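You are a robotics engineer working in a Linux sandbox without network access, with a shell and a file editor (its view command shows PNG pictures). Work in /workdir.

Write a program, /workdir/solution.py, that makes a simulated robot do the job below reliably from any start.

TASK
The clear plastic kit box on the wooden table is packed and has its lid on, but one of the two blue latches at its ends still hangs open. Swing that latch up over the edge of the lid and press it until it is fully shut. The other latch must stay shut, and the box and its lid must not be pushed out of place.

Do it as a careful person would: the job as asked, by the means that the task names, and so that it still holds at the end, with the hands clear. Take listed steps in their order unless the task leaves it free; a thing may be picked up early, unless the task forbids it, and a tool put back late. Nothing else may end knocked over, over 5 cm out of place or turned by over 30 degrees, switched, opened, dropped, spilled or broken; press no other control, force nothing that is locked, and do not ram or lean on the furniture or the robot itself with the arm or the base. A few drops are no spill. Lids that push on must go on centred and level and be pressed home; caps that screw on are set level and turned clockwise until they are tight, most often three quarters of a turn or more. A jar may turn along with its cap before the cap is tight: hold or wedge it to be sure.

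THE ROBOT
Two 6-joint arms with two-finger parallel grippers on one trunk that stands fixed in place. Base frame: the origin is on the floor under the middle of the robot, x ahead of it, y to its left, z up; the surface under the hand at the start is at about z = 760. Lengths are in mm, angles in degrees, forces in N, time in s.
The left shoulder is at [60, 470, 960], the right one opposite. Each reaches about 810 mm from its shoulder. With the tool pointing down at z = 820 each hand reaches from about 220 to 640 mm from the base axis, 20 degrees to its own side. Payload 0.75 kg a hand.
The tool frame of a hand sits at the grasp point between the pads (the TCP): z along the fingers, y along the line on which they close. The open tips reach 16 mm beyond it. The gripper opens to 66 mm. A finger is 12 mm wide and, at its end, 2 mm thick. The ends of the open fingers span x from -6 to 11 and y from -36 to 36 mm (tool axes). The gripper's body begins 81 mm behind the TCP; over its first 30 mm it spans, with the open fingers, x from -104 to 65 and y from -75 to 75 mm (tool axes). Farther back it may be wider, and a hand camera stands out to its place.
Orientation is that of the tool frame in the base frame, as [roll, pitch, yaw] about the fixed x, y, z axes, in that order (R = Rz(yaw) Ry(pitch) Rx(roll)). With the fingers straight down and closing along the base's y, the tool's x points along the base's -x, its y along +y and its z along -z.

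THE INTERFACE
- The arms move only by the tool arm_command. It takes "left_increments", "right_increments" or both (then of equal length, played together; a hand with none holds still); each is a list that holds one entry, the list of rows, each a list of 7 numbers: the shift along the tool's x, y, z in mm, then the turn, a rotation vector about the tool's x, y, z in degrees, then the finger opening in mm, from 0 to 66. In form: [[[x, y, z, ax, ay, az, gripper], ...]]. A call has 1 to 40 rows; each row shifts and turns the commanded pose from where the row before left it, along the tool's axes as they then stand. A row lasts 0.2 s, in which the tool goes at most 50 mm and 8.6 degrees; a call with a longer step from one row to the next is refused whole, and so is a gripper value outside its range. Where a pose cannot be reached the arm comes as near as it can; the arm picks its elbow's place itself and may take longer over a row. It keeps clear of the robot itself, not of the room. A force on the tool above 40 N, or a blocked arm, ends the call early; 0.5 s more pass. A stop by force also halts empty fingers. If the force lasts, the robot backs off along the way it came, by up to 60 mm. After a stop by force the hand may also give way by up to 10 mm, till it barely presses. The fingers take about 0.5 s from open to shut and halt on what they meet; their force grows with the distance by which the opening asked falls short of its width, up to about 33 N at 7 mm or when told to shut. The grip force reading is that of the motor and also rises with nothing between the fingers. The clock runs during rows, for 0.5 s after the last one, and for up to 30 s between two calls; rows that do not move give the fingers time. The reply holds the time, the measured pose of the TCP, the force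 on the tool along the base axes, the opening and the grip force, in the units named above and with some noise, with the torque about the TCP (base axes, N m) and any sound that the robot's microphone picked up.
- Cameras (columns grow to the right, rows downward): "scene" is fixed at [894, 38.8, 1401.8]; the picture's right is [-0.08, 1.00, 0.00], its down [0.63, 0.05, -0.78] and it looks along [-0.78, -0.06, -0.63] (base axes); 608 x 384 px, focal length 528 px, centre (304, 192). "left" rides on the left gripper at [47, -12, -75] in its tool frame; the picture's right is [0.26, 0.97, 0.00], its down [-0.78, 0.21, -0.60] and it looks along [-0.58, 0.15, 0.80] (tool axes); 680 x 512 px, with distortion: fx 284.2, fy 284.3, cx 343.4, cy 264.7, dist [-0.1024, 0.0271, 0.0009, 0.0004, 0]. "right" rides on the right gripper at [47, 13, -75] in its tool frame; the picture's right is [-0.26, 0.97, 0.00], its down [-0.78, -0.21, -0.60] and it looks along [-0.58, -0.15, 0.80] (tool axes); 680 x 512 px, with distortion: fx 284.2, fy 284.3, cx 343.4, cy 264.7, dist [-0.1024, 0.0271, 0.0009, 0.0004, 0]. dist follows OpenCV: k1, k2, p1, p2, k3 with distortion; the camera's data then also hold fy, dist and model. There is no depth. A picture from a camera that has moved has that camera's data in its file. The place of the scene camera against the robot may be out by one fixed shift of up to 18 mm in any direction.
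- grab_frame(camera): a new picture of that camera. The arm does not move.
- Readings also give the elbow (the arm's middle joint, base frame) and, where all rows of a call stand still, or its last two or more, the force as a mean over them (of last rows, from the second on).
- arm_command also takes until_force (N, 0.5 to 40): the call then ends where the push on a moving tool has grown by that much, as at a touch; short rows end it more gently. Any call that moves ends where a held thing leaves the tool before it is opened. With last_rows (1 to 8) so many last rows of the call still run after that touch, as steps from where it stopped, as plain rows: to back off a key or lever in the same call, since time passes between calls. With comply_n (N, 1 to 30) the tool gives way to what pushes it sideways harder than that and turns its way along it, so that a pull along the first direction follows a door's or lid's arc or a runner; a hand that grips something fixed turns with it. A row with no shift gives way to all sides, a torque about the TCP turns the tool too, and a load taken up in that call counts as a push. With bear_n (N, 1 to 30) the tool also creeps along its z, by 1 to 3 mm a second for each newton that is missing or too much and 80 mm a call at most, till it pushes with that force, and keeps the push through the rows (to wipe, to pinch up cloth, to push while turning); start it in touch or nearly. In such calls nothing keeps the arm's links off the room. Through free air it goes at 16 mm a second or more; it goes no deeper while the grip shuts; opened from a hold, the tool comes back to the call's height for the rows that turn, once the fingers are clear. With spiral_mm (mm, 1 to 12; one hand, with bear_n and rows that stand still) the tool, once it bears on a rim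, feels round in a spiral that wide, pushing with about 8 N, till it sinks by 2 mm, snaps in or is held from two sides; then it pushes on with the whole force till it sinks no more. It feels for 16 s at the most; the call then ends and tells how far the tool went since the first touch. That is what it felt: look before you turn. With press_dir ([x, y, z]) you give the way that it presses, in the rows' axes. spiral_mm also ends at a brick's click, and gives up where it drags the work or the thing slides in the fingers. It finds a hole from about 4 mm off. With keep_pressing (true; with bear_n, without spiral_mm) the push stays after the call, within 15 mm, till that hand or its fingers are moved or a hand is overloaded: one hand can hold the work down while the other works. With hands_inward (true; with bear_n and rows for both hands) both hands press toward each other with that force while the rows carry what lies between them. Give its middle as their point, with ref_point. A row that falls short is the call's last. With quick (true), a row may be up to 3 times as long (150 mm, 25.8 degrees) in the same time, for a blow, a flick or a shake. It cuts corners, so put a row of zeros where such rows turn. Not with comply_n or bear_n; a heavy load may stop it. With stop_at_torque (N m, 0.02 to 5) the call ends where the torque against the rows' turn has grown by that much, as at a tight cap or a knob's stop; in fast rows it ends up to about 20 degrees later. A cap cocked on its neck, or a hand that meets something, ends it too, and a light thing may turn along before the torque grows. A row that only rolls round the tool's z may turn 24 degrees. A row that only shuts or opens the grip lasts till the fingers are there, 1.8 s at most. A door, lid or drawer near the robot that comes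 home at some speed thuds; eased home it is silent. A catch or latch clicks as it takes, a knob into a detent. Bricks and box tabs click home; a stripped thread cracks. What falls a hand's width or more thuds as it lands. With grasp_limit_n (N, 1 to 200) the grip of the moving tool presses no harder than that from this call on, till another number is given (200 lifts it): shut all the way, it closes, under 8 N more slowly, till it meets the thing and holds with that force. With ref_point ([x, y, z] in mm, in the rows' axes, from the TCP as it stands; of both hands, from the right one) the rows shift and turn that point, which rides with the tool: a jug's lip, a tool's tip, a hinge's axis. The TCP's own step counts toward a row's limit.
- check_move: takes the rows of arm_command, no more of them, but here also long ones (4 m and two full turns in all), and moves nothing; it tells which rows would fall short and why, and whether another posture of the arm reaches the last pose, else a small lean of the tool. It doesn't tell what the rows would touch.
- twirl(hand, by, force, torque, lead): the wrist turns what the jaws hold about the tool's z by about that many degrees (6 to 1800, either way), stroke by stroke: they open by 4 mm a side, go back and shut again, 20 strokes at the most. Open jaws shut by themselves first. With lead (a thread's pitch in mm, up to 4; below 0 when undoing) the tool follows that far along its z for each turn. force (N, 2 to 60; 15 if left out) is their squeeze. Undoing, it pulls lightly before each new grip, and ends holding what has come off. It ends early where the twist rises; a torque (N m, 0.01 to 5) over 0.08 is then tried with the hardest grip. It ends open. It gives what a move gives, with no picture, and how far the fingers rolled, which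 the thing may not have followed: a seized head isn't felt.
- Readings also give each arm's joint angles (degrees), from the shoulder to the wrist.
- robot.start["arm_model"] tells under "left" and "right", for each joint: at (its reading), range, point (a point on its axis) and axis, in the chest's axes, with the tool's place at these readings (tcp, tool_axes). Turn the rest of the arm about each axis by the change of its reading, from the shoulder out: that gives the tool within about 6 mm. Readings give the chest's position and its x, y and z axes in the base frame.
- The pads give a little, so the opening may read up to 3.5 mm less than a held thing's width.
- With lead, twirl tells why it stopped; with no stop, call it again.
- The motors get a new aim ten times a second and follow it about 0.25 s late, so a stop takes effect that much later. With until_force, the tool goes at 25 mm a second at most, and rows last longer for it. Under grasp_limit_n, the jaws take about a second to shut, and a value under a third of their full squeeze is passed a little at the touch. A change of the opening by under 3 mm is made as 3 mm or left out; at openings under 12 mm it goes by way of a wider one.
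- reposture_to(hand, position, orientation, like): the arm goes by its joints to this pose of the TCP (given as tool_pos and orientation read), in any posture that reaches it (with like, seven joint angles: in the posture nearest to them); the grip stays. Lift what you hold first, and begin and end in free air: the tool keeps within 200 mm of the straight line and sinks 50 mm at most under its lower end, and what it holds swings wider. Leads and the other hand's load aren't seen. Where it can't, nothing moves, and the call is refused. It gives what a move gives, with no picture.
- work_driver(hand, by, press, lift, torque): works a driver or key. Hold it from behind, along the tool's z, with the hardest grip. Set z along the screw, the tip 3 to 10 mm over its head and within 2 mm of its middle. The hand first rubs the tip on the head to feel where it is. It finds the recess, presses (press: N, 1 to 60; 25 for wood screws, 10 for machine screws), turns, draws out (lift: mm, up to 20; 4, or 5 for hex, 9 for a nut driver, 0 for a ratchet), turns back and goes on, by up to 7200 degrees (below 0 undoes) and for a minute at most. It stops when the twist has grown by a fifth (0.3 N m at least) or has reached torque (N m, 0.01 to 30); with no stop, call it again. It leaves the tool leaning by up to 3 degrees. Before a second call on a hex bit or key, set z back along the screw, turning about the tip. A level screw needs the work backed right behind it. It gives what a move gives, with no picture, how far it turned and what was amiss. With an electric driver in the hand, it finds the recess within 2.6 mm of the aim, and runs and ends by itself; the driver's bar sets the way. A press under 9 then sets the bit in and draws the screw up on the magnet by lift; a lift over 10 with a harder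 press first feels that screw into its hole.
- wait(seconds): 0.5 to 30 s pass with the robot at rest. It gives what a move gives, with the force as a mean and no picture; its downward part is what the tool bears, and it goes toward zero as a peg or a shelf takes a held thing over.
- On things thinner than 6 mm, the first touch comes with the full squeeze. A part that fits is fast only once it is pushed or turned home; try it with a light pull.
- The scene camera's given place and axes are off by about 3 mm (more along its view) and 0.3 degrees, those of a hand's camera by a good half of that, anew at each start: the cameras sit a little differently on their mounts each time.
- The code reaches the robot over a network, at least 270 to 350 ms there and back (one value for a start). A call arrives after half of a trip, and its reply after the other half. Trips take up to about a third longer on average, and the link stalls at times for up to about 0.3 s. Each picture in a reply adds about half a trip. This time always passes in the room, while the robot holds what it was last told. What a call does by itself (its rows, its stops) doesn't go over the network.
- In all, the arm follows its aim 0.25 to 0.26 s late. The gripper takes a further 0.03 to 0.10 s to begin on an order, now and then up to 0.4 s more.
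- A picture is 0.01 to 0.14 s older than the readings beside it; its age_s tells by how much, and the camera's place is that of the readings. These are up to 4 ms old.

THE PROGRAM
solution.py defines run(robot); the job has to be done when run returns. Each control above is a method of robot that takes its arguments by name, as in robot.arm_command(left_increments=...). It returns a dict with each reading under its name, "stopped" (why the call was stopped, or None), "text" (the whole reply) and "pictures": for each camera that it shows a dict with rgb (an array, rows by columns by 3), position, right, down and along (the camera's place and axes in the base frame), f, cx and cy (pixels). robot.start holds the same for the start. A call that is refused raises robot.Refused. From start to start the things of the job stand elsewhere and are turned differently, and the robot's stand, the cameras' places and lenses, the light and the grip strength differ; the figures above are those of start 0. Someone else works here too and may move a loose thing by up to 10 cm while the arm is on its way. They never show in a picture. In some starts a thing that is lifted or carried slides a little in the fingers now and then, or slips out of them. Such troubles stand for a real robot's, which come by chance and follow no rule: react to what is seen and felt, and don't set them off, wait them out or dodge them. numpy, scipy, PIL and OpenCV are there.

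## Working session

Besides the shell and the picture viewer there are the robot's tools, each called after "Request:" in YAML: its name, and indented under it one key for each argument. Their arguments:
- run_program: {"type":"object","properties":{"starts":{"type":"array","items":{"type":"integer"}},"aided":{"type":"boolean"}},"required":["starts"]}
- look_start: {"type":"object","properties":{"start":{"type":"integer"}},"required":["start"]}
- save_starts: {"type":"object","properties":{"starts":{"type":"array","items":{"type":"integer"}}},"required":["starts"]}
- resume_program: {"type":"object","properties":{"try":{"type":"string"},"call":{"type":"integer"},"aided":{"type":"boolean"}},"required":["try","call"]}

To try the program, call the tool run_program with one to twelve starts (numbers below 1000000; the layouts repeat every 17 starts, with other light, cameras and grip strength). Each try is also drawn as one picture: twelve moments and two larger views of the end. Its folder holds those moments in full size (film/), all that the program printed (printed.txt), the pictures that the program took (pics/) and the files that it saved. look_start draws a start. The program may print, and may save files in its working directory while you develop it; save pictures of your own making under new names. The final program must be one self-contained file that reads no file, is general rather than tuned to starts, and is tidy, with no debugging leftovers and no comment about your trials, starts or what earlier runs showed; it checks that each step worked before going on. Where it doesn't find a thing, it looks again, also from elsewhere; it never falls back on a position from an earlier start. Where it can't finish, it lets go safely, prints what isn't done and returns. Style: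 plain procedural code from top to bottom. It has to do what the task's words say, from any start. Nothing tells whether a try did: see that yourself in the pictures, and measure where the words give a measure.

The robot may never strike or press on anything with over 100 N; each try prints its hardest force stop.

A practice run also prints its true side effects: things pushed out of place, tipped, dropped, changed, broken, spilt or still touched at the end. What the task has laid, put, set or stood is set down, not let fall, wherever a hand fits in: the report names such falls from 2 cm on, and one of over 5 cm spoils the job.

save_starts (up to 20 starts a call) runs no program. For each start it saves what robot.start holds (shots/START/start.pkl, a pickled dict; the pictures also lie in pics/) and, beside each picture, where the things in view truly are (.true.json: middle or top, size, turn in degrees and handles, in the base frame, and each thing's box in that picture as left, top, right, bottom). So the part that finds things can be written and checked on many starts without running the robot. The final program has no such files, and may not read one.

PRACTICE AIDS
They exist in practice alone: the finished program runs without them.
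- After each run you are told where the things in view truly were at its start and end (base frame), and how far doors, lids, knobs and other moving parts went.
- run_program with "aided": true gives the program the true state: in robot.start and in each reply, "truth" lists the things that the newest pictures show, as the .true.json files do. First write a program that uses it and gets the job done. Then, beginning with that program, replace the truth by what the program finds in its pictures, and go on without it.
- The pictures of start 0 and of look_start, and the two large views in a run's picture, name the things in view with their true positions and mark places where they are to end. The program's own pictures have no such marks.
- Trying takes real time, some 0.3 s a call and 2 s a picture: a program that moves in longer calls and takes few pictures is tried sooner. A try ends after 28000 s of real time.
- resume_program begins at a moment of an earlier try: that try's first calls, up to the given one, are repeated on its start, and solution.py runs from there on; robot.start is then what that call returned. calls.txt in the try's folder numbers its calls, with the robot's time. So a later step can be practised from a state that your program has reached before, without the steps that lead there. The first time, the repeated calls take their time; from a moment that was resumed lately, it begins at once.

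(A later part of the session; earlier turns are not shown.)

View /workdir/pics/m0.png

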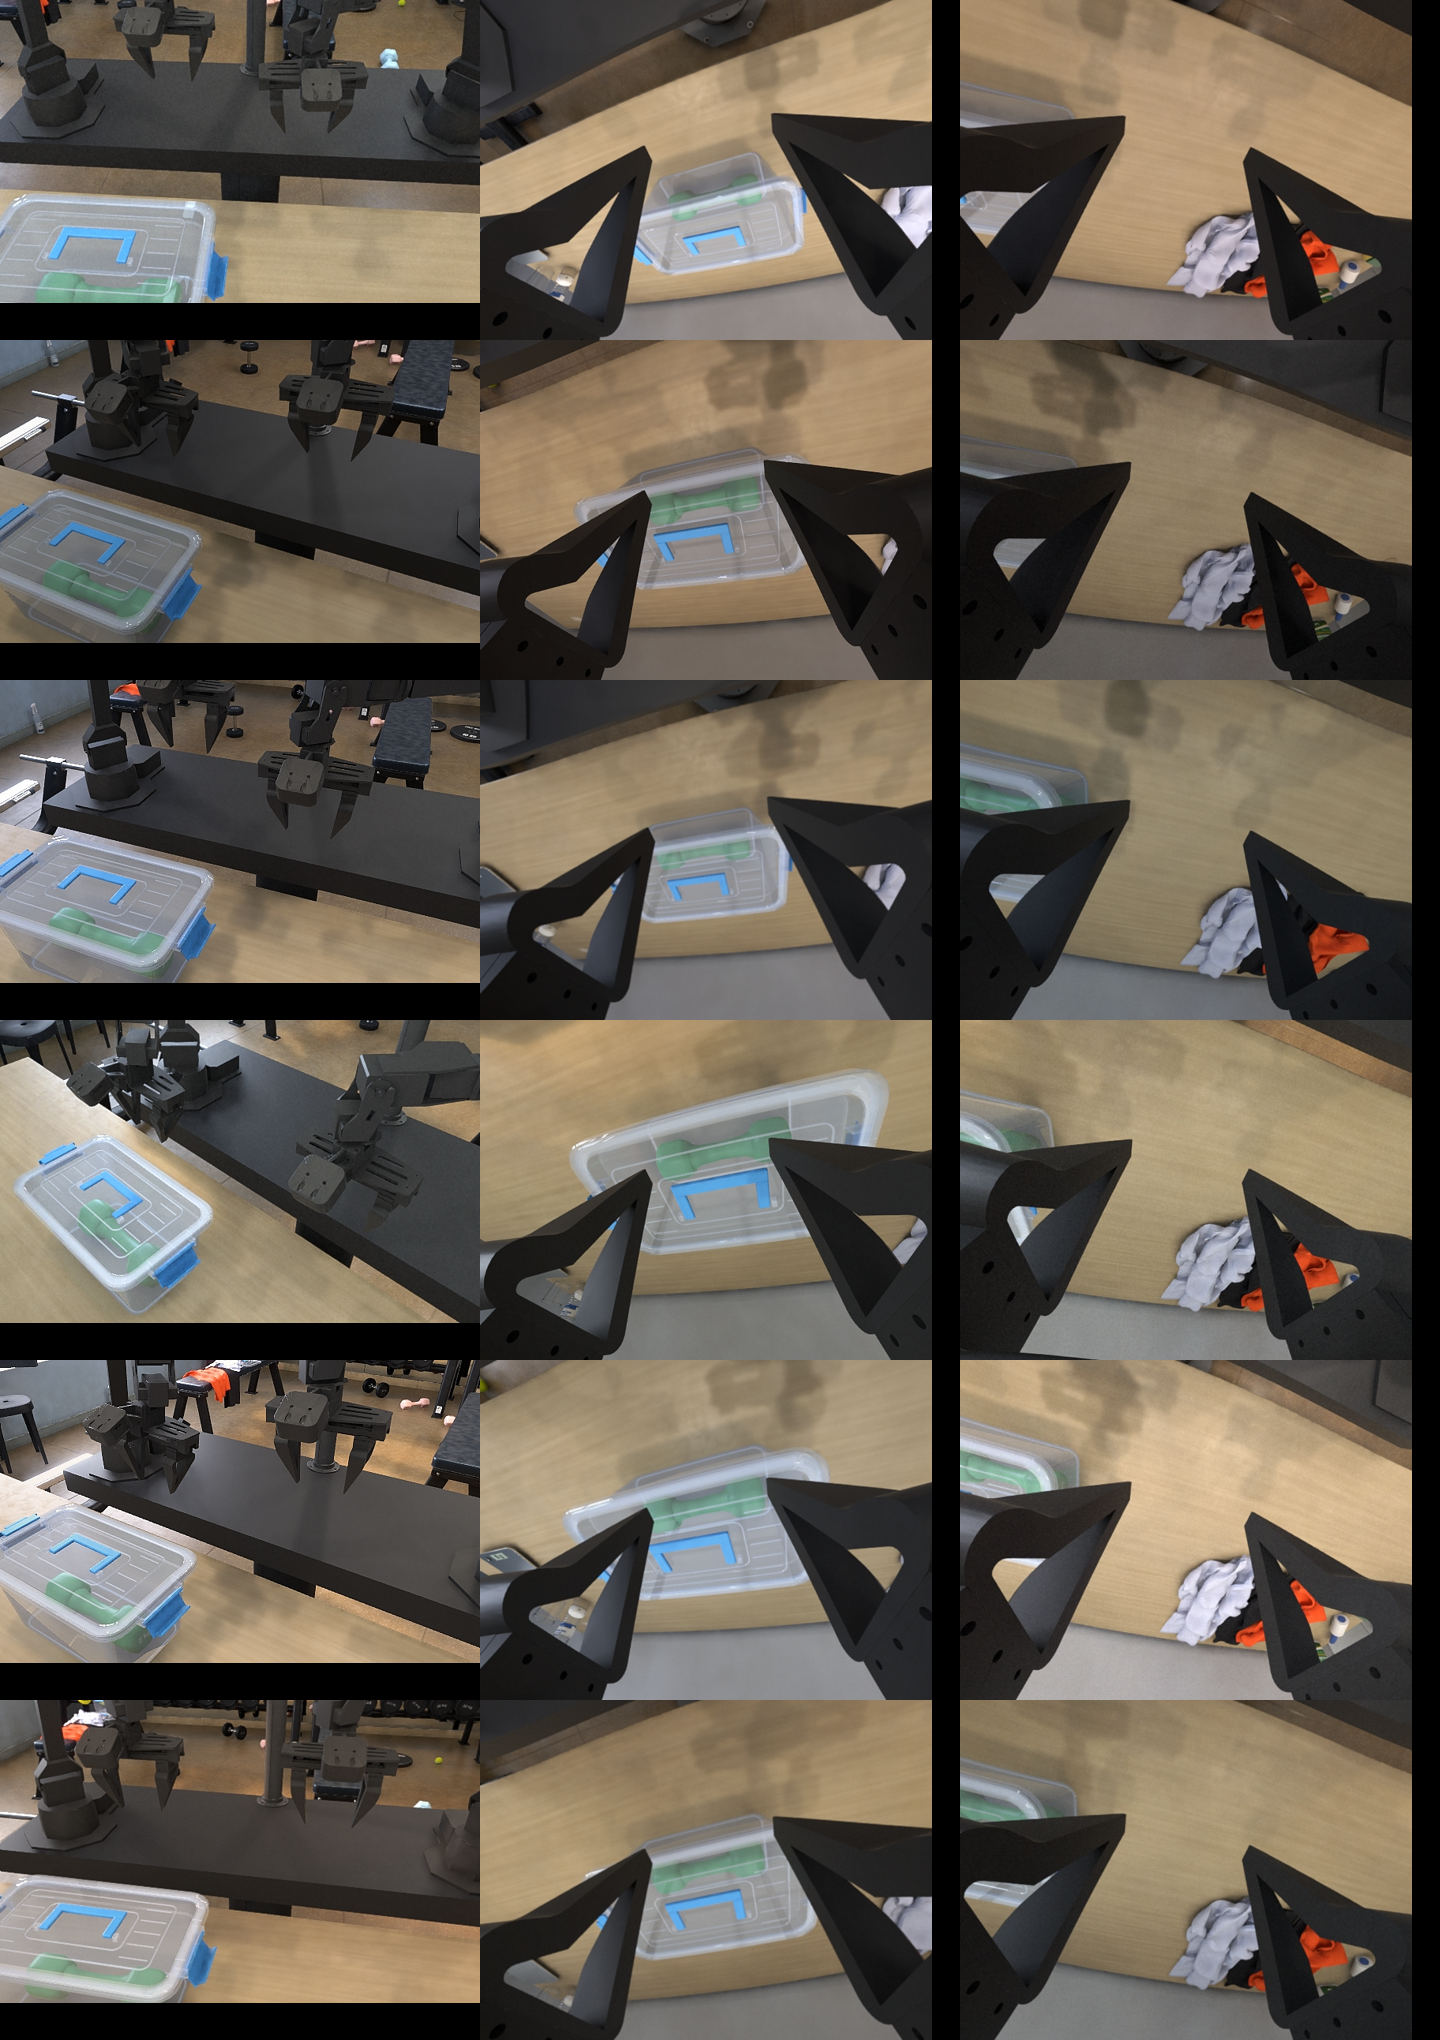

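View /workdir/pics/m1.png

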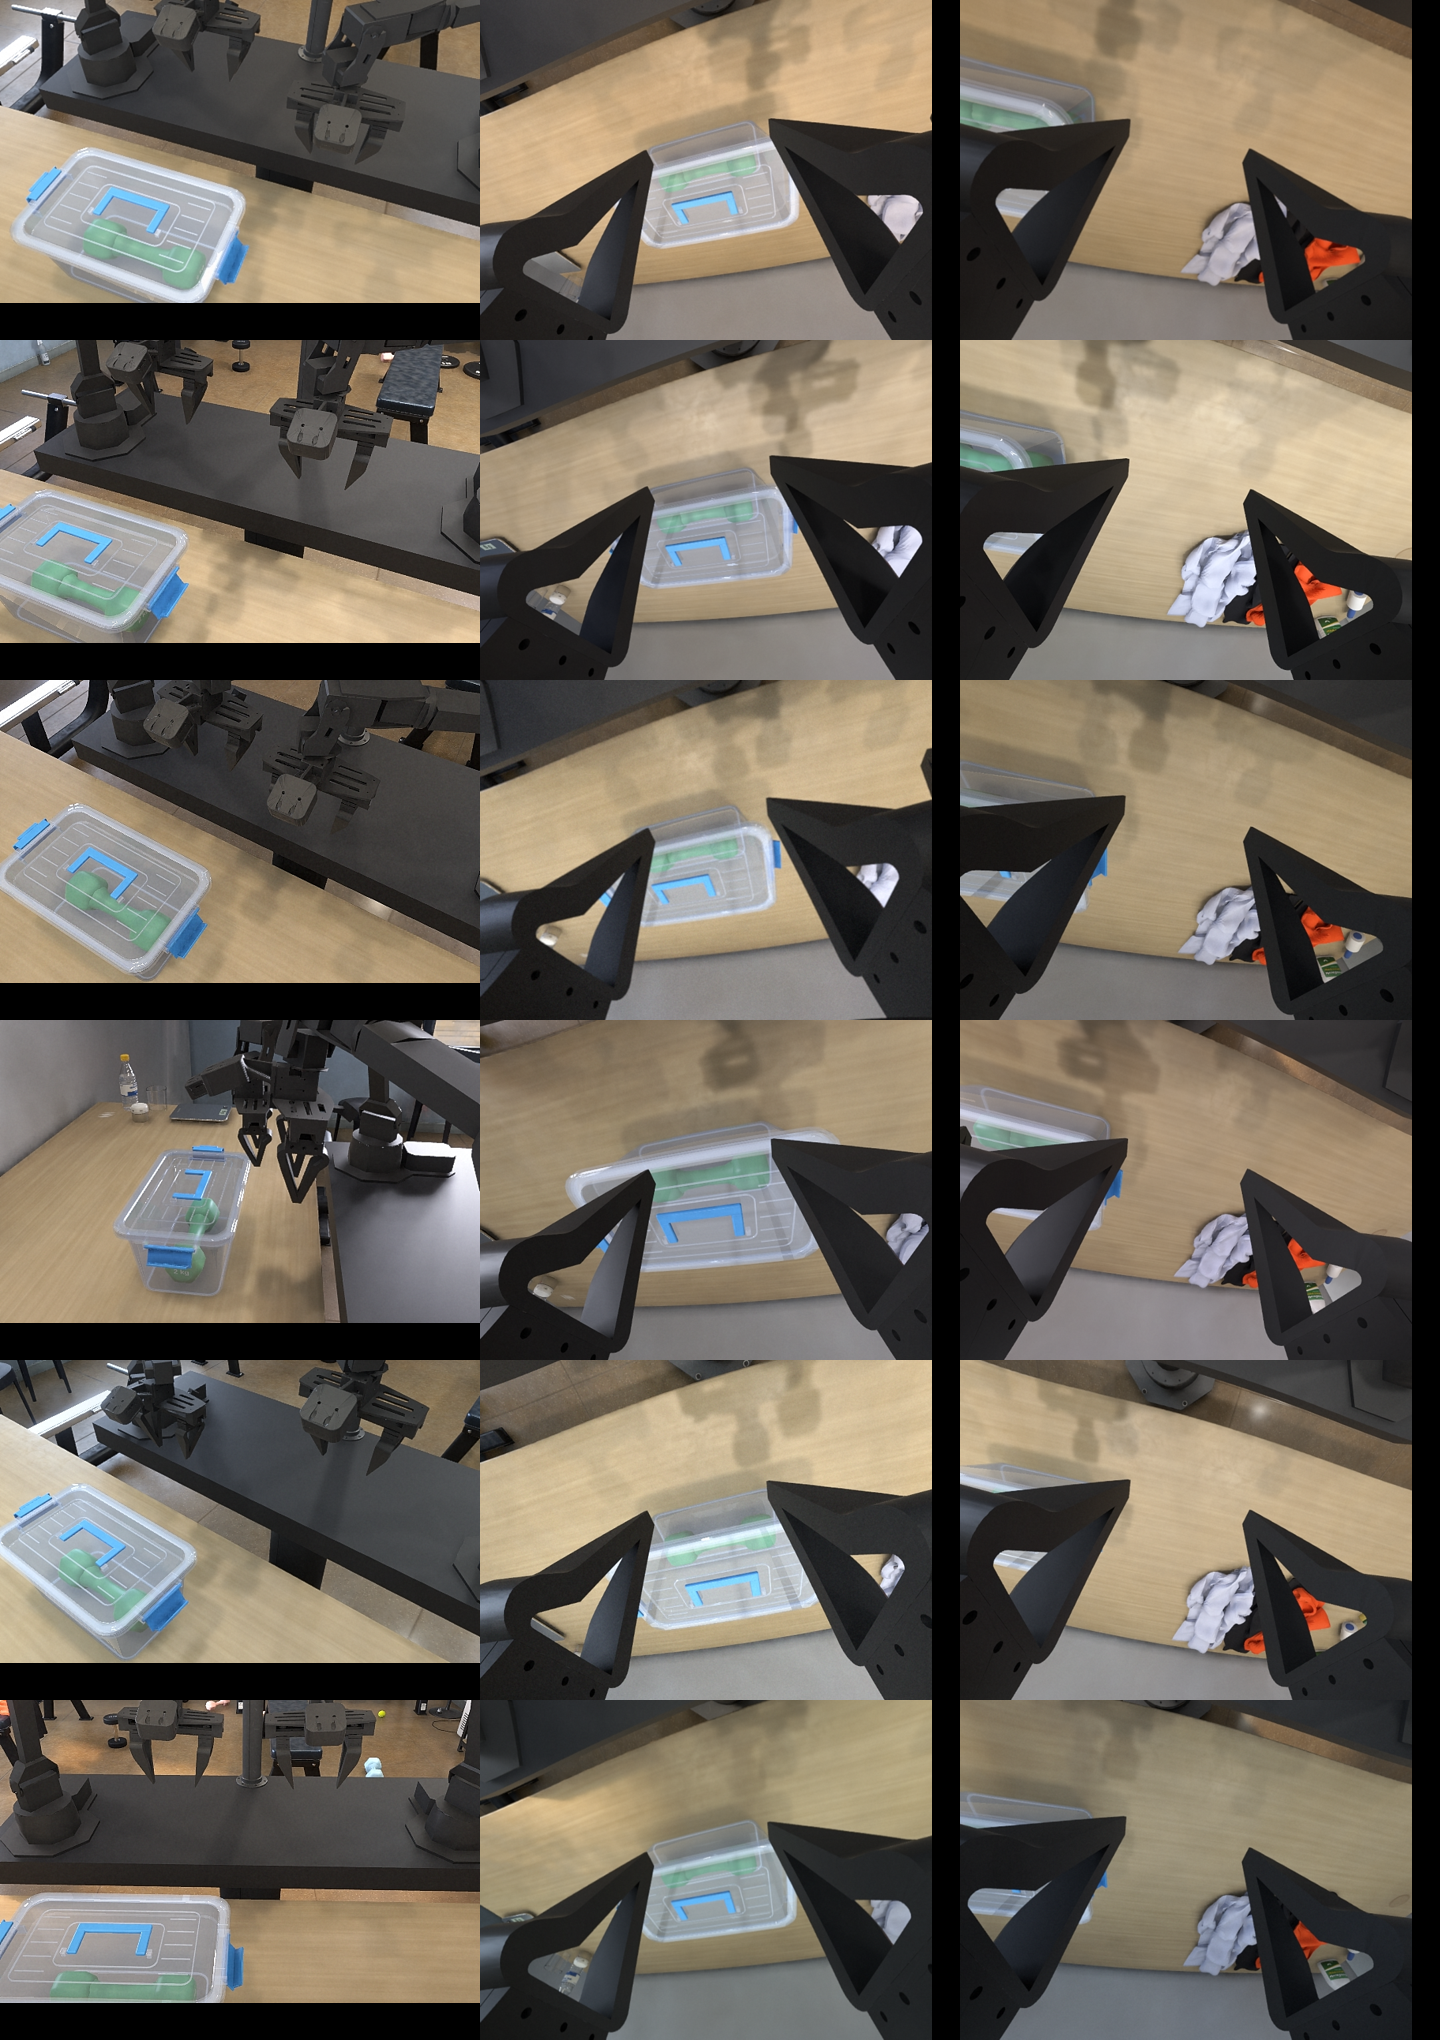

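View /workdir/pics/m2.png

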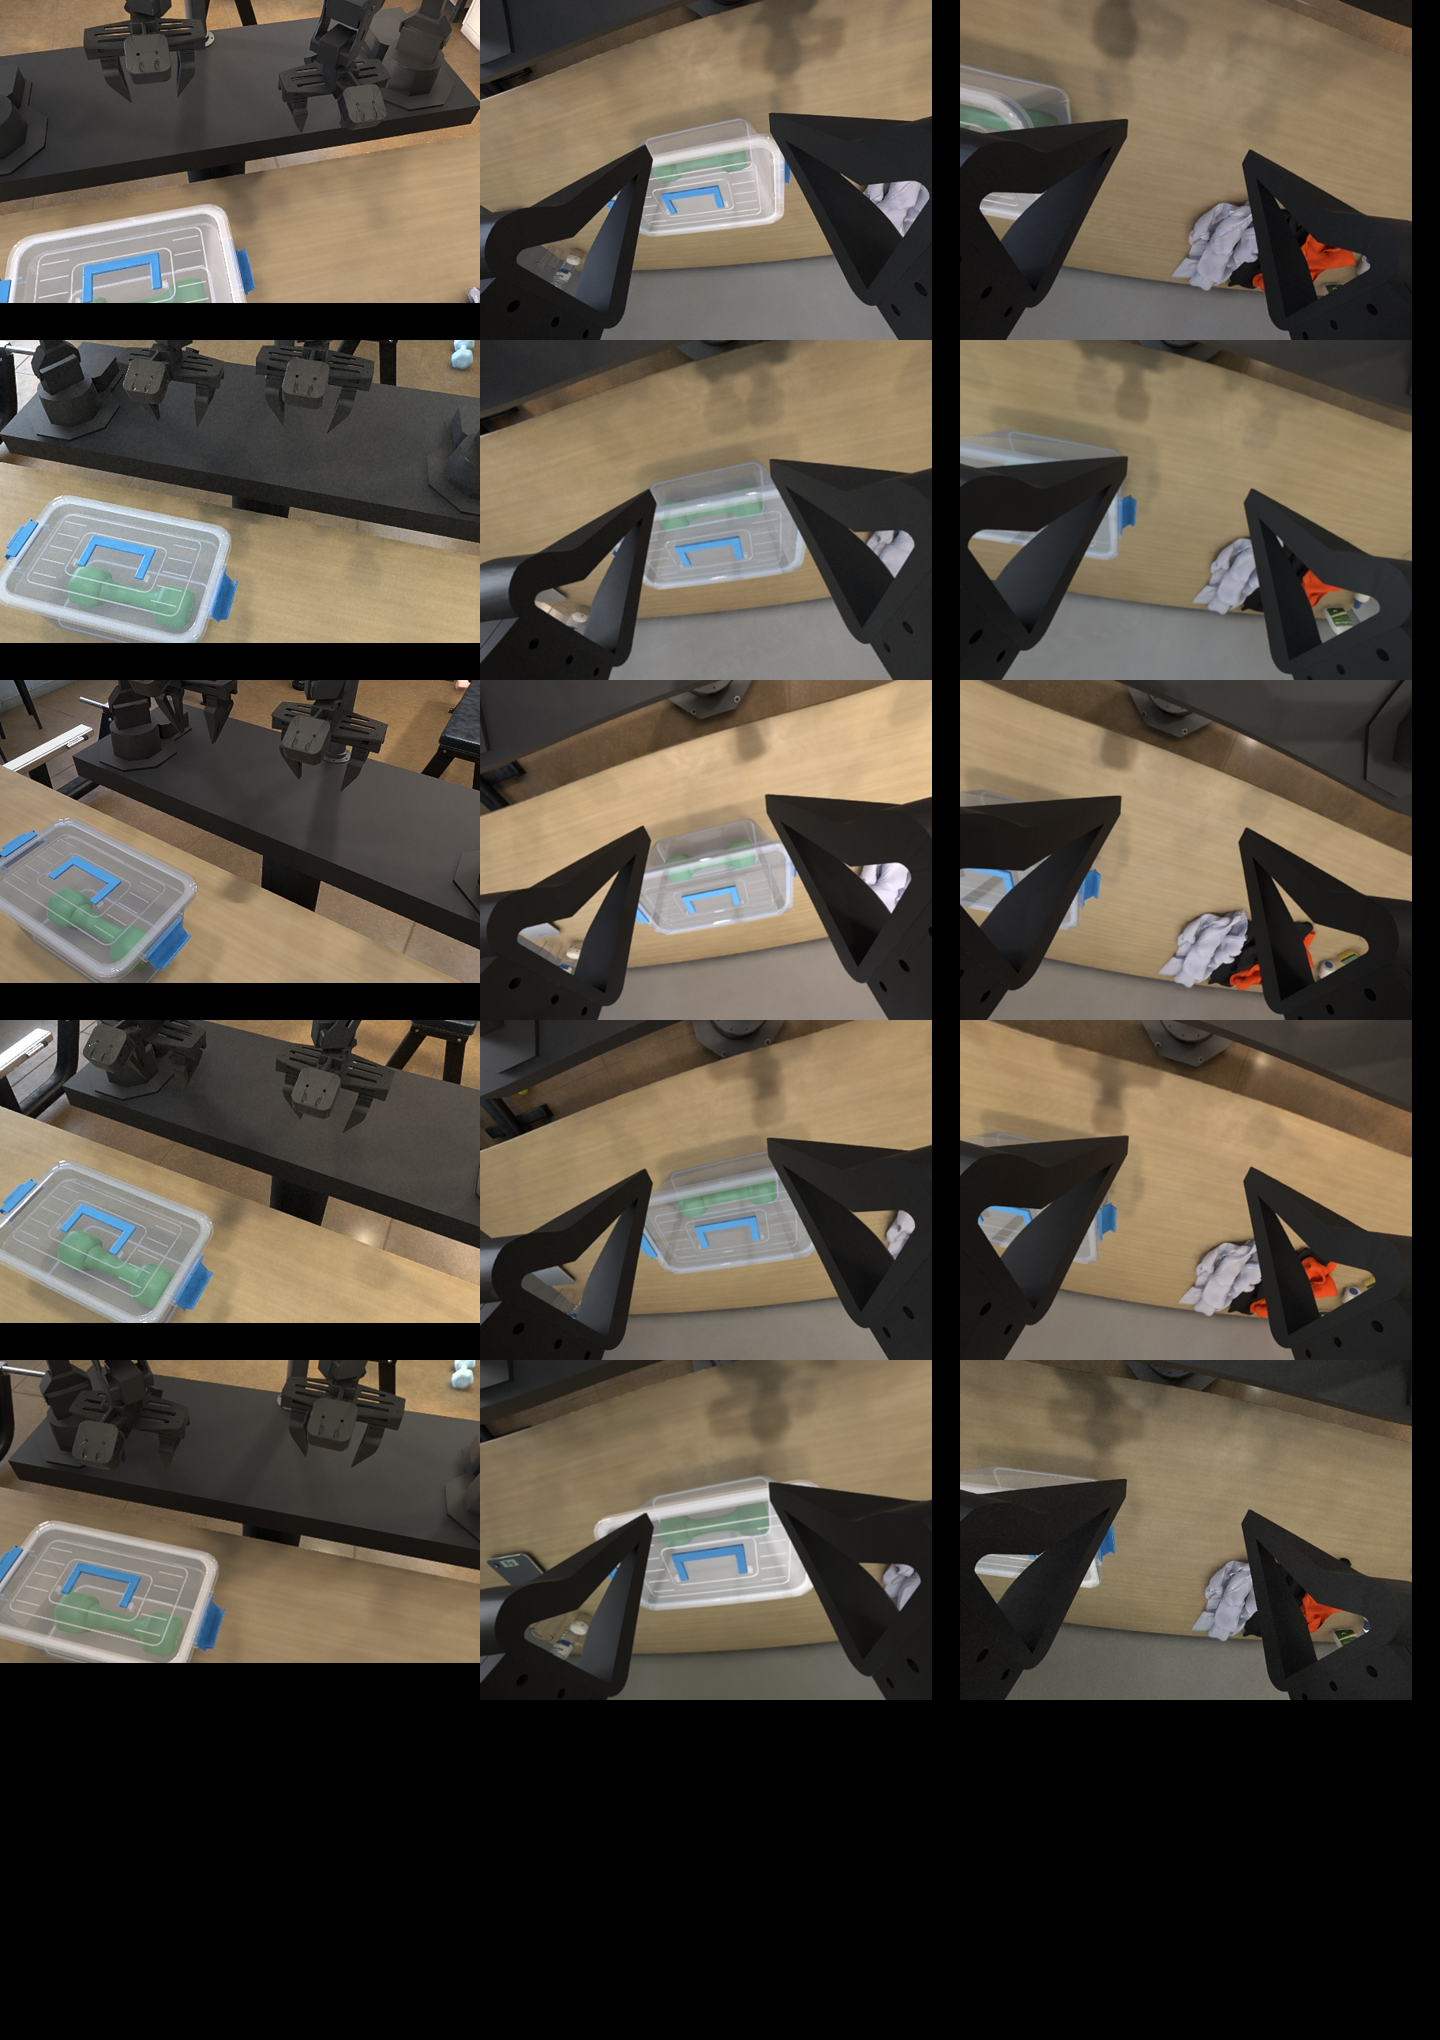

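```bash
cd /workdir; python3 - <<'E'
from PIL import Image
import json
W=Image.new('RGB',(4*400,3*400))
i=0
for s,n in [(9,'left'),(3,'left'),(4,'left'),(11,'left'),(0,'left'),(8,'left'),(13,'left'),(12,'left'),(3,'right'),(8,'right'),(13,'right'),(9,'right')]:
    t=[t for t in json.load(open(f'shots/{s}/pics/000_scene.true.json'))['things'] if t['name']==f'table box {n} latch'][0]
    b=t['box'];cx,cy=(b[0]+b[2])//2,(b[1]+b[3])//2
    im=Image.open(f'shots/{s}/pics/000_scene.png').convert('RGB').crop((cx-50,cy-50,cx+50,cy+50)).resize((400,400),Image.BICUBIC)
    W.paste(im,(i%4*400,i//4*400));i+=1
W.save('pics/z.png')
E
```

```text
(no output)
```

View /workdir/pics/z.png

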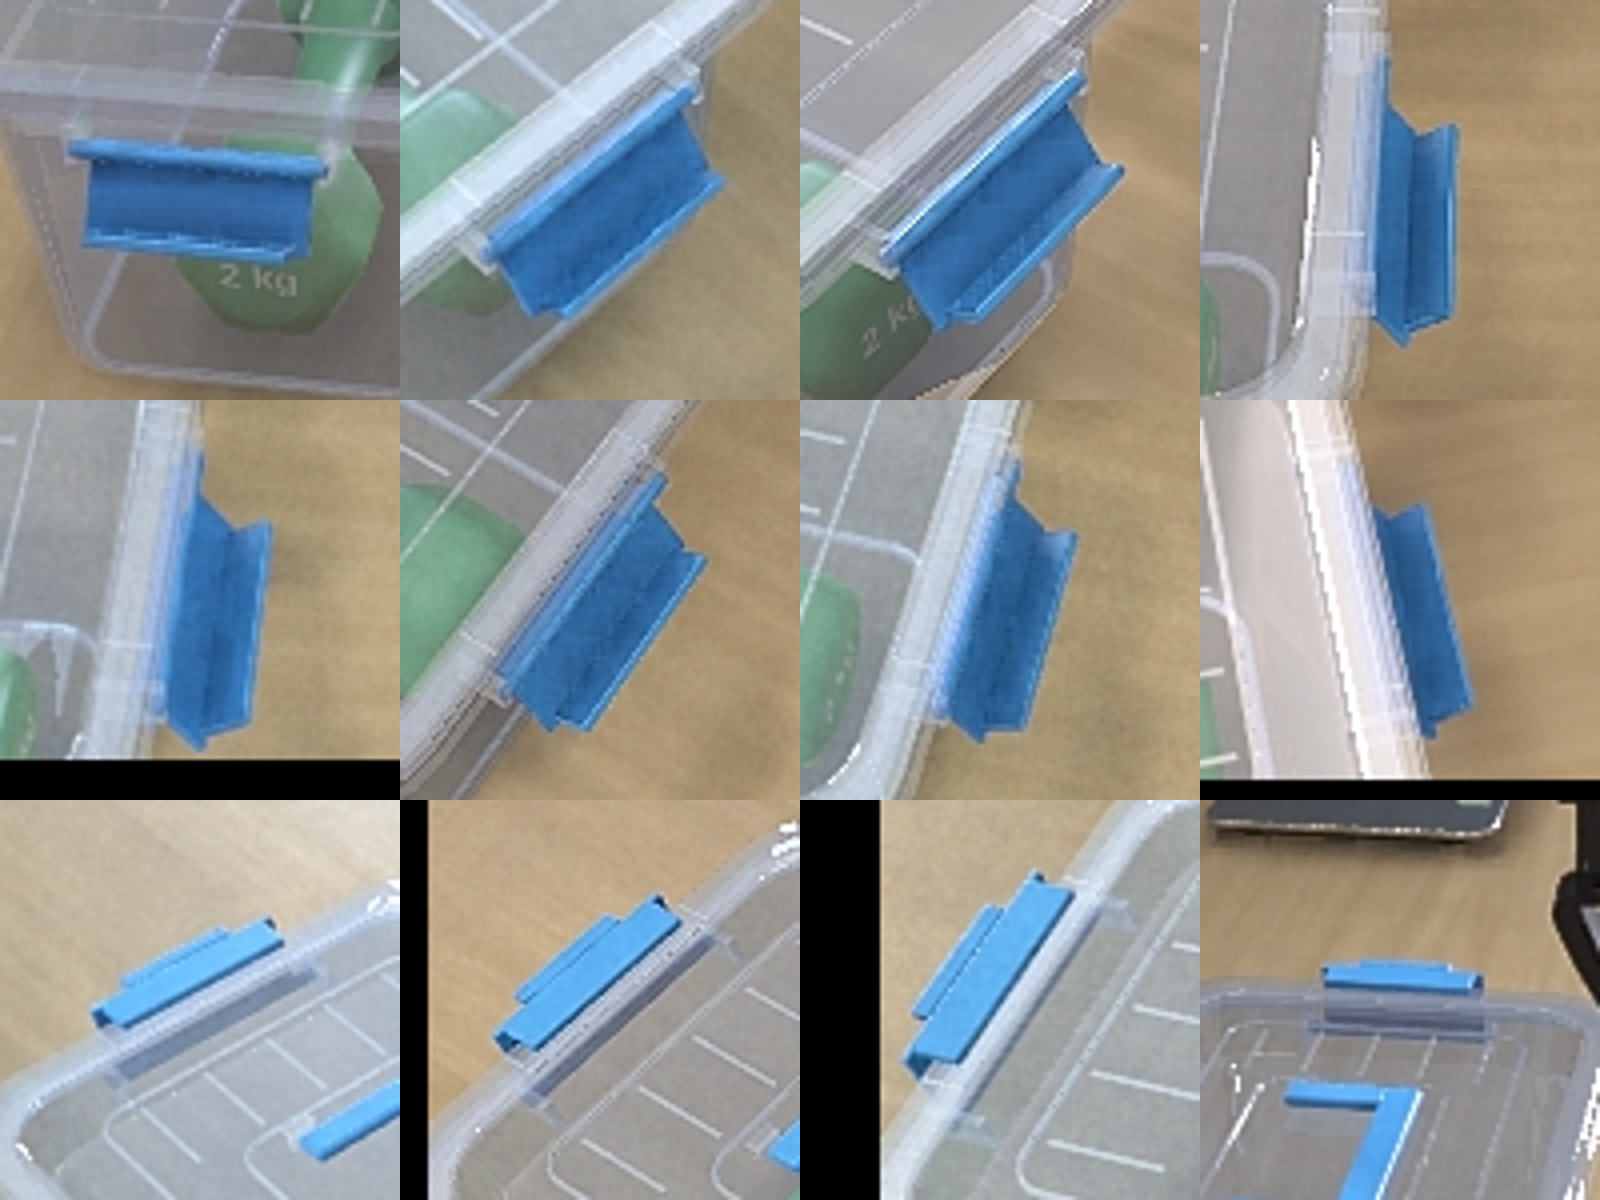

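```bash
mkdir -p /workdir/dev; cd /workdir; cat > dev/base.py <<'E'
import numpy as np, pickle, cv2
from scipy.spatial.transform import Rotation as Rot
LOG=[]
def pose(r,h):
    return np.array(r[h+'_tool_pos'],float), Rot.from_euler('xyz',r[h+'_orientation'],degrees=True).as_matrix()
def rows_to(p0,R0,p1,R1,g,step=25,turn=7,n=None):
    rv=Rot.from_matrix(R0.T@R1).as_rotvec(degrees=True)
    if n is None: n=int(max(1,np.ceil(np.linalg.norm(p1-p0)/step),np.ceil(np.linalg.norm(rv)/turn)))
    d=Rot.from_rotvec(rv/n,degrees=True).as_matrix();R=R0.copy();rows=[]
    for i in range(n):
        rows.append([*map(float,R.T@(p1-p0)/n),*map(float,rv/n),float(g)]);R=R@d
    return rows
def axes(z,x):
    z=np.array(z,float);z/=np.linalg.norm(z);x=np.array(x,float);x-=z*(x@z);x/=np.linalg.norm(x)
    return np.c_[x,np.cross(z,x),z]
def truth(r,name):
    t=r['truth']
    if isinstance(t,dict): t=t.get('things',t)
    for a in t:
        if name in a['name']: return a
def save():
    pickle.dump(LOG,open('log.pkl','wb'))
E
cat > dev/e1.py <<'E'
def run(robot):
    r=robot.start
    print(r.keys()); print(r['truth'])
    piv=np.array(truth(r,'left latch')['pivot'])
    p,R=pose(r,'left')
    def go(p1,R1,g,tag):
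        nonlocal p,R
        rows=rows_to(p,R,p1,R1,g)
        c=robot.check_move(left_increments=[rows]); print('CHECK',c['text'][:400])
        r=robot.arm_command(left_increments=[rows])
        pm,Rm=pose(r,'left')
        print(tag,'err',(pm-p1).round(1),Rot.from_matrix(Rm@R1.T).as_rotvec(degrees=True).round(1),r['stopped'],r['left_joint angles'],r['left_contact_force'],list(r['pictures']))
        p,R=p1,R1
        a=robot.grab_frame(camera='left');b=robot.grab_frame(camera='scene')
        LOG.append((tag,p1,R1,r,a,b))
        return r
    r=go(piv+[0,130,120],axes([0,-.5,-.87],[-1,0,0]),66,'a')
    print(r['text'])
    go(piv+[0,110,30],axes([0,-.87,-.5],[-1,0,0]),66,'b')
    go(piv+[0,70,-10],axes([0,-1,-.1],[-1,0,0]),66,'c')
    go(piv+[0,50,-10],axes([0,-1,-.1],[-1,0,0]),0,'d')
    go(piv+[-40,50,-10],axes([0,-1,-.1],[-1,0,0]),0,'e')
    go(piv+[-70,50,-10],axes([0.5,-.87,-.1],[-1,0,0]),0,'f')
    go(piv+[-80,50,10],axes([0.7,-.7,-.2],[-1,0,0]),0,'g')
    go(piv+[-30,80,70],axes([0.2,-.5,-.8],[-1,0,0]),0,'h')
    go(piv+[-30,0,80],axes([0,0,-1],[-1,0,0]),66,'i')
    go(piv+[-30,100,120],axes([0,0,-1],[-1,0,0]),66,'j')
    save()
E
cat dev/base.py dev/e1.py > solution.py
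```

```text
(no output)
```

Request:
run_program:
  starts: [4]
  aided: true

```text
start 4: the program ran to its end; ended at 32 s after 40 calls; force stops 0; side effects: none; picture: runs/002_start4/film.png
truly, at the start (base frame, mm): table box left latch middle [470.0, 23.0, 879.0], turned to 148.0 degrees (shut 0.0, open 150.0); table box carry handle middle [457.0, -150.0, 927.0], turned to -0.0 degrees (shut 0.0, open 92.0); box lid middle [470.0, -150.0, 916.0], turned -90.0 degrees; storage box middle [470.0, -150.0, 840.0], turned -90.0 degrees; hand weight middle [470.0, -150.0, 798.0], turned -90.0 degrees; table box right latch middle [470.0, -320.0, 918.0], turned to -0.0 degrees (shut 0.0, open 150.0)
truly, at the end (base frame, mm): table box left latch middle [470.0, 23.0, 879.0], turned to 148.0 degrees (shut 0.0, open 150.0); table box carry handle middle [457.0, -150.0, 927.0], turned to -0.0 degrees (shut 0.0, open 92.0); box lid middle [470.0, -150.0, 916.0], turned -90.0 degrees; storage box middle [470.0, -150.0, 840.0], turned -90.0 degrees; hand weight middle [470.0, -150.0, 798.0], turned -90.0 degrees; table box right latch middle [470.0, -320.0, 918.0], turned to -0.0 degrees (shut 0.0, open 150.0)
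truly, parts that move: table box left latch turns from 0 (shut) to 150 (open) degrees: 148 at the start, 148 to 148 on the way, 148 at the end; table box carry handle turns from 0 (shut) to 92 (open) degrees: -0 at the start, -0 to -0 on the way, -0 at the end; table box right latch turns from 0 (shut) to 150 (open) degrees: -0 at the start, -0 to -0 on the way, -0 at the end
ry row is in reach
a err [-4.1 -0.1  1.3] [0.2 0.5 0.2] None [28.9, 21.7, 0.0, 72.9, 27.3, 72.4, 23.7] [-14.2, 7.6, -3.9] []
t: 2.7
left_tool_pos: [465.9, 145.9, 1019.3]
left_orientation: [-150.3, -0.5, -179.8]
left_contact_force: [-14.2, 7.6, -3.9]
left_ft_torque: [0.21, 0.24, -0.15]
left_grip_width: 66.0
left_finger_force: 0.0
left_joint angles: [28.9, 21.7, 0.0, 72.9, 27.3, 72.4, 23.7]
left_elbow: [205.1, 389.9, 1216.9]
right_tool_pos: [343.3, -84.8, 1028.9]
right_orientation: [-179.5, -0.5, 180.0]
right_contact_force: [2.5, 3.6, 3.0]
right_ft_torque: [-0.2, 0.21, -0.02]
right_grip_width: 66.0
right_finger_force: 0.1
right_joint angles: [53.6, 25.1, 0.0, 60.6, 0.1, 95.0, 53.6]
right_elbow: [168.0, -324.0, 1206.0]
left joints allow a turn about the tool's z of: [190.0, -150.0]
chest position: [0.0, 0.0, 960.1]
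chest axes: [[1.0, 0.0, 0.0], [0.0, 1.0, 0.0], [0.0, 0.0, 1.0]]
CHECK every row is in reach
b err [ 1.  -3.2  7.1] [-0.2 -0.5 -0.2] None [22.9, 28.1, 0.0, 94.7, 73.8, 56.4, -22.3] [1.5, -1.7, 5.2] []
CHECK every row is in reach
c err [-0.8  0.7  3.2] [ 0.6  0.1 -0.1] None [24.3, 43.4, 0.0, 94.8, 104.2, 69.4, -49.4] [-11.6, 5.8, 5.7] []
CHECK every row is in reach
d err [-1.6  0.8  4. ] [-0.  -0.1 -0.1] None [26.6, 44.6, 0.0, 92.5, 106.1, 68.1, -49.1] [-12.3, 6.4, 5.9] []
CHECK every row is in reach
e err [  0.6  -0.5 -14. ] [ 0.8  1.6 -0. ] None [29.0, 43.0, 0.0, 100.9, 110.2, 68.1, -54.7] [12.3, -6.5, -10.1] []
CHECK every row is in reach
f err [  0.7  -0.4 -11.2] [ 0.6  1.1 -0.3] None [43.6, 33.9, 0.0, 122.7, 160.7, 60.9, -85.1] [7.8, -5.9, -12.4] []
CHECK left hand would fall short: row 2, 3 (row 2: joint 4 at its end (1 is at the shoulder); short by 4.0 mm and 3.0 degrees; another posture of the arm reaches the last pose)
g err [  6.2  -0.1 -19.5] [-4.   2.3 -6.9] None [48.8, 29.2, 0.0, 124.9, 175.2, 54.3, -94.7] [8.3, -7.3, -11.7] []
CHECK every row is in reach
h err [  6.6  -2.7 -10.9] [-4.8  1.3 -7.2] None [35.1, 20.9, 0.0, 89.6, 36.6, 46.1, 11.8] [-13.4, 8.3, -1.3] []
CHECK left hand would fall short: row 5 (row 5: the arm is stretched; short by 9.0 mm and 3.0 degrees; no clear posture reaches the last pose from here; it does with the tool turned by [-30.0, 4.0, 0.0] degrees about the base axes)
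i err [ 2.2  9.2 -6.5] [-8.   0.4 -6.8] None [47.3, 55.7, 0.0, 16.9, 6.2, 102.1, 42.0] [-10.3, 11.4, -2.5] []
CHECK every row is in reach
j err [ 12.8  12.5 -36.9] [-6.9  1.8 -6.4] None [38.4, 32.5, 0.0, 57.8, 6.8, 87.3, 31.8] [20.0, -15.5, 4.0] []
```

```bash
cd /workdir; ls runs/002_start4 runs/002_start4/pics; head -c 2500 runs/002_start4/printed.txt; head -8 runs/002_start4/calls.txt
cat > dev/mont.py <<'E'
import sys
from PIL import Image,ImageDraw
out,cols,w=sys.argv[1],int(sys.argv[2]),int(sys.argv[3]);fs=sys.argv[4:]
ims=[Image.open(f).convert('RGB') for f in fs]
ims=[i.resize((w,int(i.height*w/i.width)),Image.LANCZOS) for i in ims];h=max(i.height for i in ims)
W=Image.new('RGB',(cols*w,h*((len(ims)+cols-1)//cols)))
for k,i in enumerate(ims):
    ImageDraw.Draw(i).text((3,3),fs[k][-28:],fill=(255,255,0));W.paste(i,(k%cols*w,k//cols*h))
W.save(out)
E
python3 dev/mont.py pics/z.png 3 600 $(ls runs/002_start4/pics/*left.png | tail -10 | head -9)
```

```text
runs/002_start4:
calls.txt
film
film.png
log.pkl
pics
printed.txt
solution.py

runs/002_start4/pics:
000_left.json
000_left.png
000_right.json
000_right.png
000_scene.json
000_scene.png
003_left.json
003_left.png
004_scene.json
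004_scene.png
007_left.json
007_left.png
008_scene.json
008_scene.png
011_left.json
011_left.png
012_scene.json
012_scene.png
015_left.json
015_left.png
016_scene.json
016_scene.png
019_left.json
019_left.png
020_scene.json
020_scene.png
023_left.json
023_left.png
024_scene.json
024_scene.png
027_left.json
027_left.png
028_scene.json
028_scene.png
031_left.json
031_left.png
032_scene.json
032_scene.png
035_left.json
035_left.png
036_scene.json
036_scene.png
039_left.json
039_left.png
040_scene.json
040_scene.png
dict_keys(['stopped', 'text', 't', 'left_tool_pos', 'left_orientation', 'left_contact_force', 'left_ft_torque', 'left_grip_width', 'left_finger_force', 'left_joint angles', 'left_elbow', 'right_tool_pos', 'right_orientation', 'right_contact_force', 'right_ft_torque', 'right_grip_width', 'right_finger_force', 'right_joint angles', 'right_elbow', 'chest position', 'chest axes', 'truth', 'pictures', 'arm_model'])
[{'name': 'table box left latch', 'centre': [470.0, 23.0, 879.0], 'handles': [[470.0, 22.0, 871.0]], 'moves': 'turns', 'axis': [-1.0, 0.0, 0.0], 'pivot': [470.0, 16.0, 898.0], 'now': 148.0, 'shut_open': [0.0, 150.0]}, {'name': 'table box carry handle', 'centre': [457.0, -150.0, 927.0], 'handles': [[446.0, -150.0, 927.0]], 'moves': 'turns', 'axis': [0.0, 1.0, 0.0], 'pivot': [490.0, -150.0, 927.0], 'now': -0.0, 'shut_open': [0.0, 92.0]}, {'name': 'box lid', 'centre': [470.0, -150.0, 916.0], 'size': [336.0, 212.0, 13.0], 'yaw': -90.0, 'tilt': 0, 'foot_top_z': [910.0, 923.0]}, {'name': 'storage box', 'centre': [470.0, -150.0, 840.0], 'size': [326.0, 202.0, 160.0], 'yaw': -90.0, 'tilt': 0, 'foot_top_z': [760.0, 920.0]}, {'name': 'hand weight', 'centre': [470.0, -150.0, 798.0], 'size': [224.0, 79.0, 68.0], 'yaw': -90.0, 'tilt': 0, 'foot_top_z': [764.0, 832.0]}, {'name':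 'table box right latch', 'centre': [470.0, -320.0, 918.0], 'handles': [[470.0, -325.0, 924.0]], 'moves': 'turns', 'axis': [1.0, 0.0, 0.0], 'pivot': [470.0, -316.0, 898.0], 'now': -0.0, 'shut_open': [0.0, 150.0]}]
CHECK every row is in reach
a err [-4.1 -0.1  1.3] [0.2 0.5 0.2] None [28.9, 21.7, 0.0, 72.9, 27.3, 72.4, 23.7] [-14.2, 7.6, -3.9] []
t: 2.7
left_tool_pos: [465.9, 145.9, 1019.3]
left_orientation: [-150.3, -0.5, -179.8]
left_contact_force: [-14.2, 7.6, -3.9]
left_ft_torque: [0.21, 0.24, -0.15]
left_grip_width: 66.0
left_finger_force: 0.0
left_joint angles: [28.9, 21.7, 0.0, 72.9, 27.3, 72.4, 23.7]
left_elbow: [205.1, 389.9, 1216.9]
right_tool_pos: [343.3, -84.8, 1028.9]
right_orientation: [-179.5, -0.5, 180.0]
right_contact_force: [2.5, 3.6, 3.0]
right_ft_torque: [-0.2, 0.21, -0.02]
right_grip_width: 66.0
right_finger_force: 0.1
right_joint angles: [53.6, 25.1, 0.0, 60.6, 0.1, 95.0, 53.6]
right_elbow: [168.0, -324.0, 1206.0]
left joints allow a turn about the tool's z of: [190.0, -150.0]
chest position: [0.0, 0.0, 960.1]
chest axes: [[1.0, 0.0, 0.0], [0.0, 1.0, 0.0], [0.0, 0.0, 1.0]]
CHECK every row is in reach
b err [ 1.  -3.2  7.1] [-0.2 -0.5 -0.2] None [22.9, 28.1, 0.0, 94.7, 731 0.2 s check_move
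2 2.7 s arm_command
3 3.0 s grab_frame
4 3.5 s grab_frame
5 4.1 s check_move
6 6.0 s arm_command
7 6.4 s grab_frame
8 6.9 s grab_frame
```

View /workdir/pics/z.png

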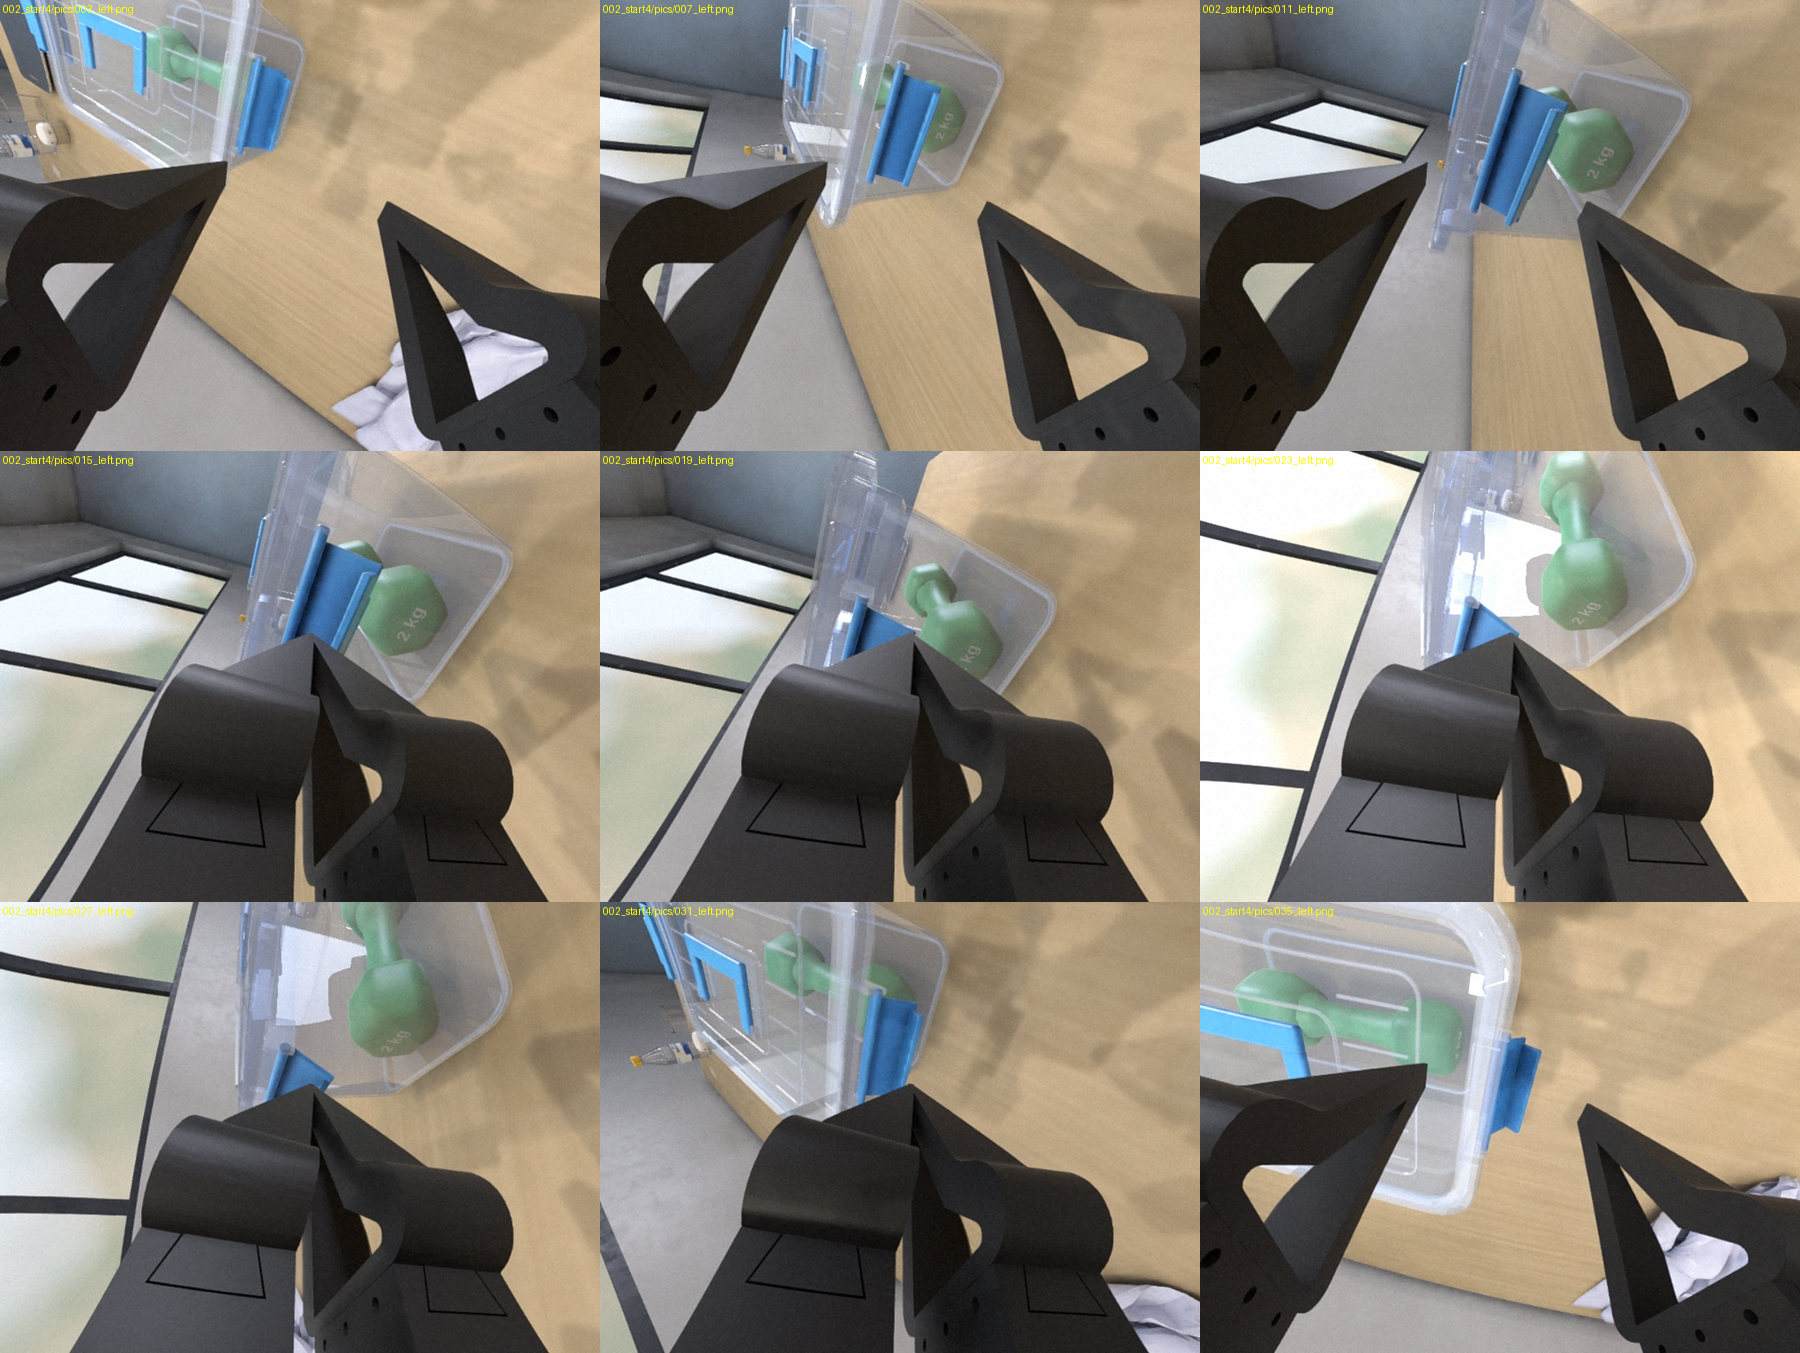

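```bash
cd /workdir; python3 - <<'E'
from PIL import Image
W=Image.new('RGB',(1600,1200))
for k,(n,b) in enumerate([('011',(250,60,450,260)),('015',(260,60,460,260)),('027',(230,110,380,260)),('035',(270,120,430,280)),('007',(260,50,420,210)),('023',(240,120,390,270))]):
    im=Image.open(f'runs/002_start4/pics/{n}_left.png').convert('RGB').crop(b).resize((533,533),Image.BICUBIC)
    W.paste(im,(k%3*533,k//3*533))
W.crop((0,0,1600,1066)).save('pics/z.png')
E
```

```text
(no output)
```

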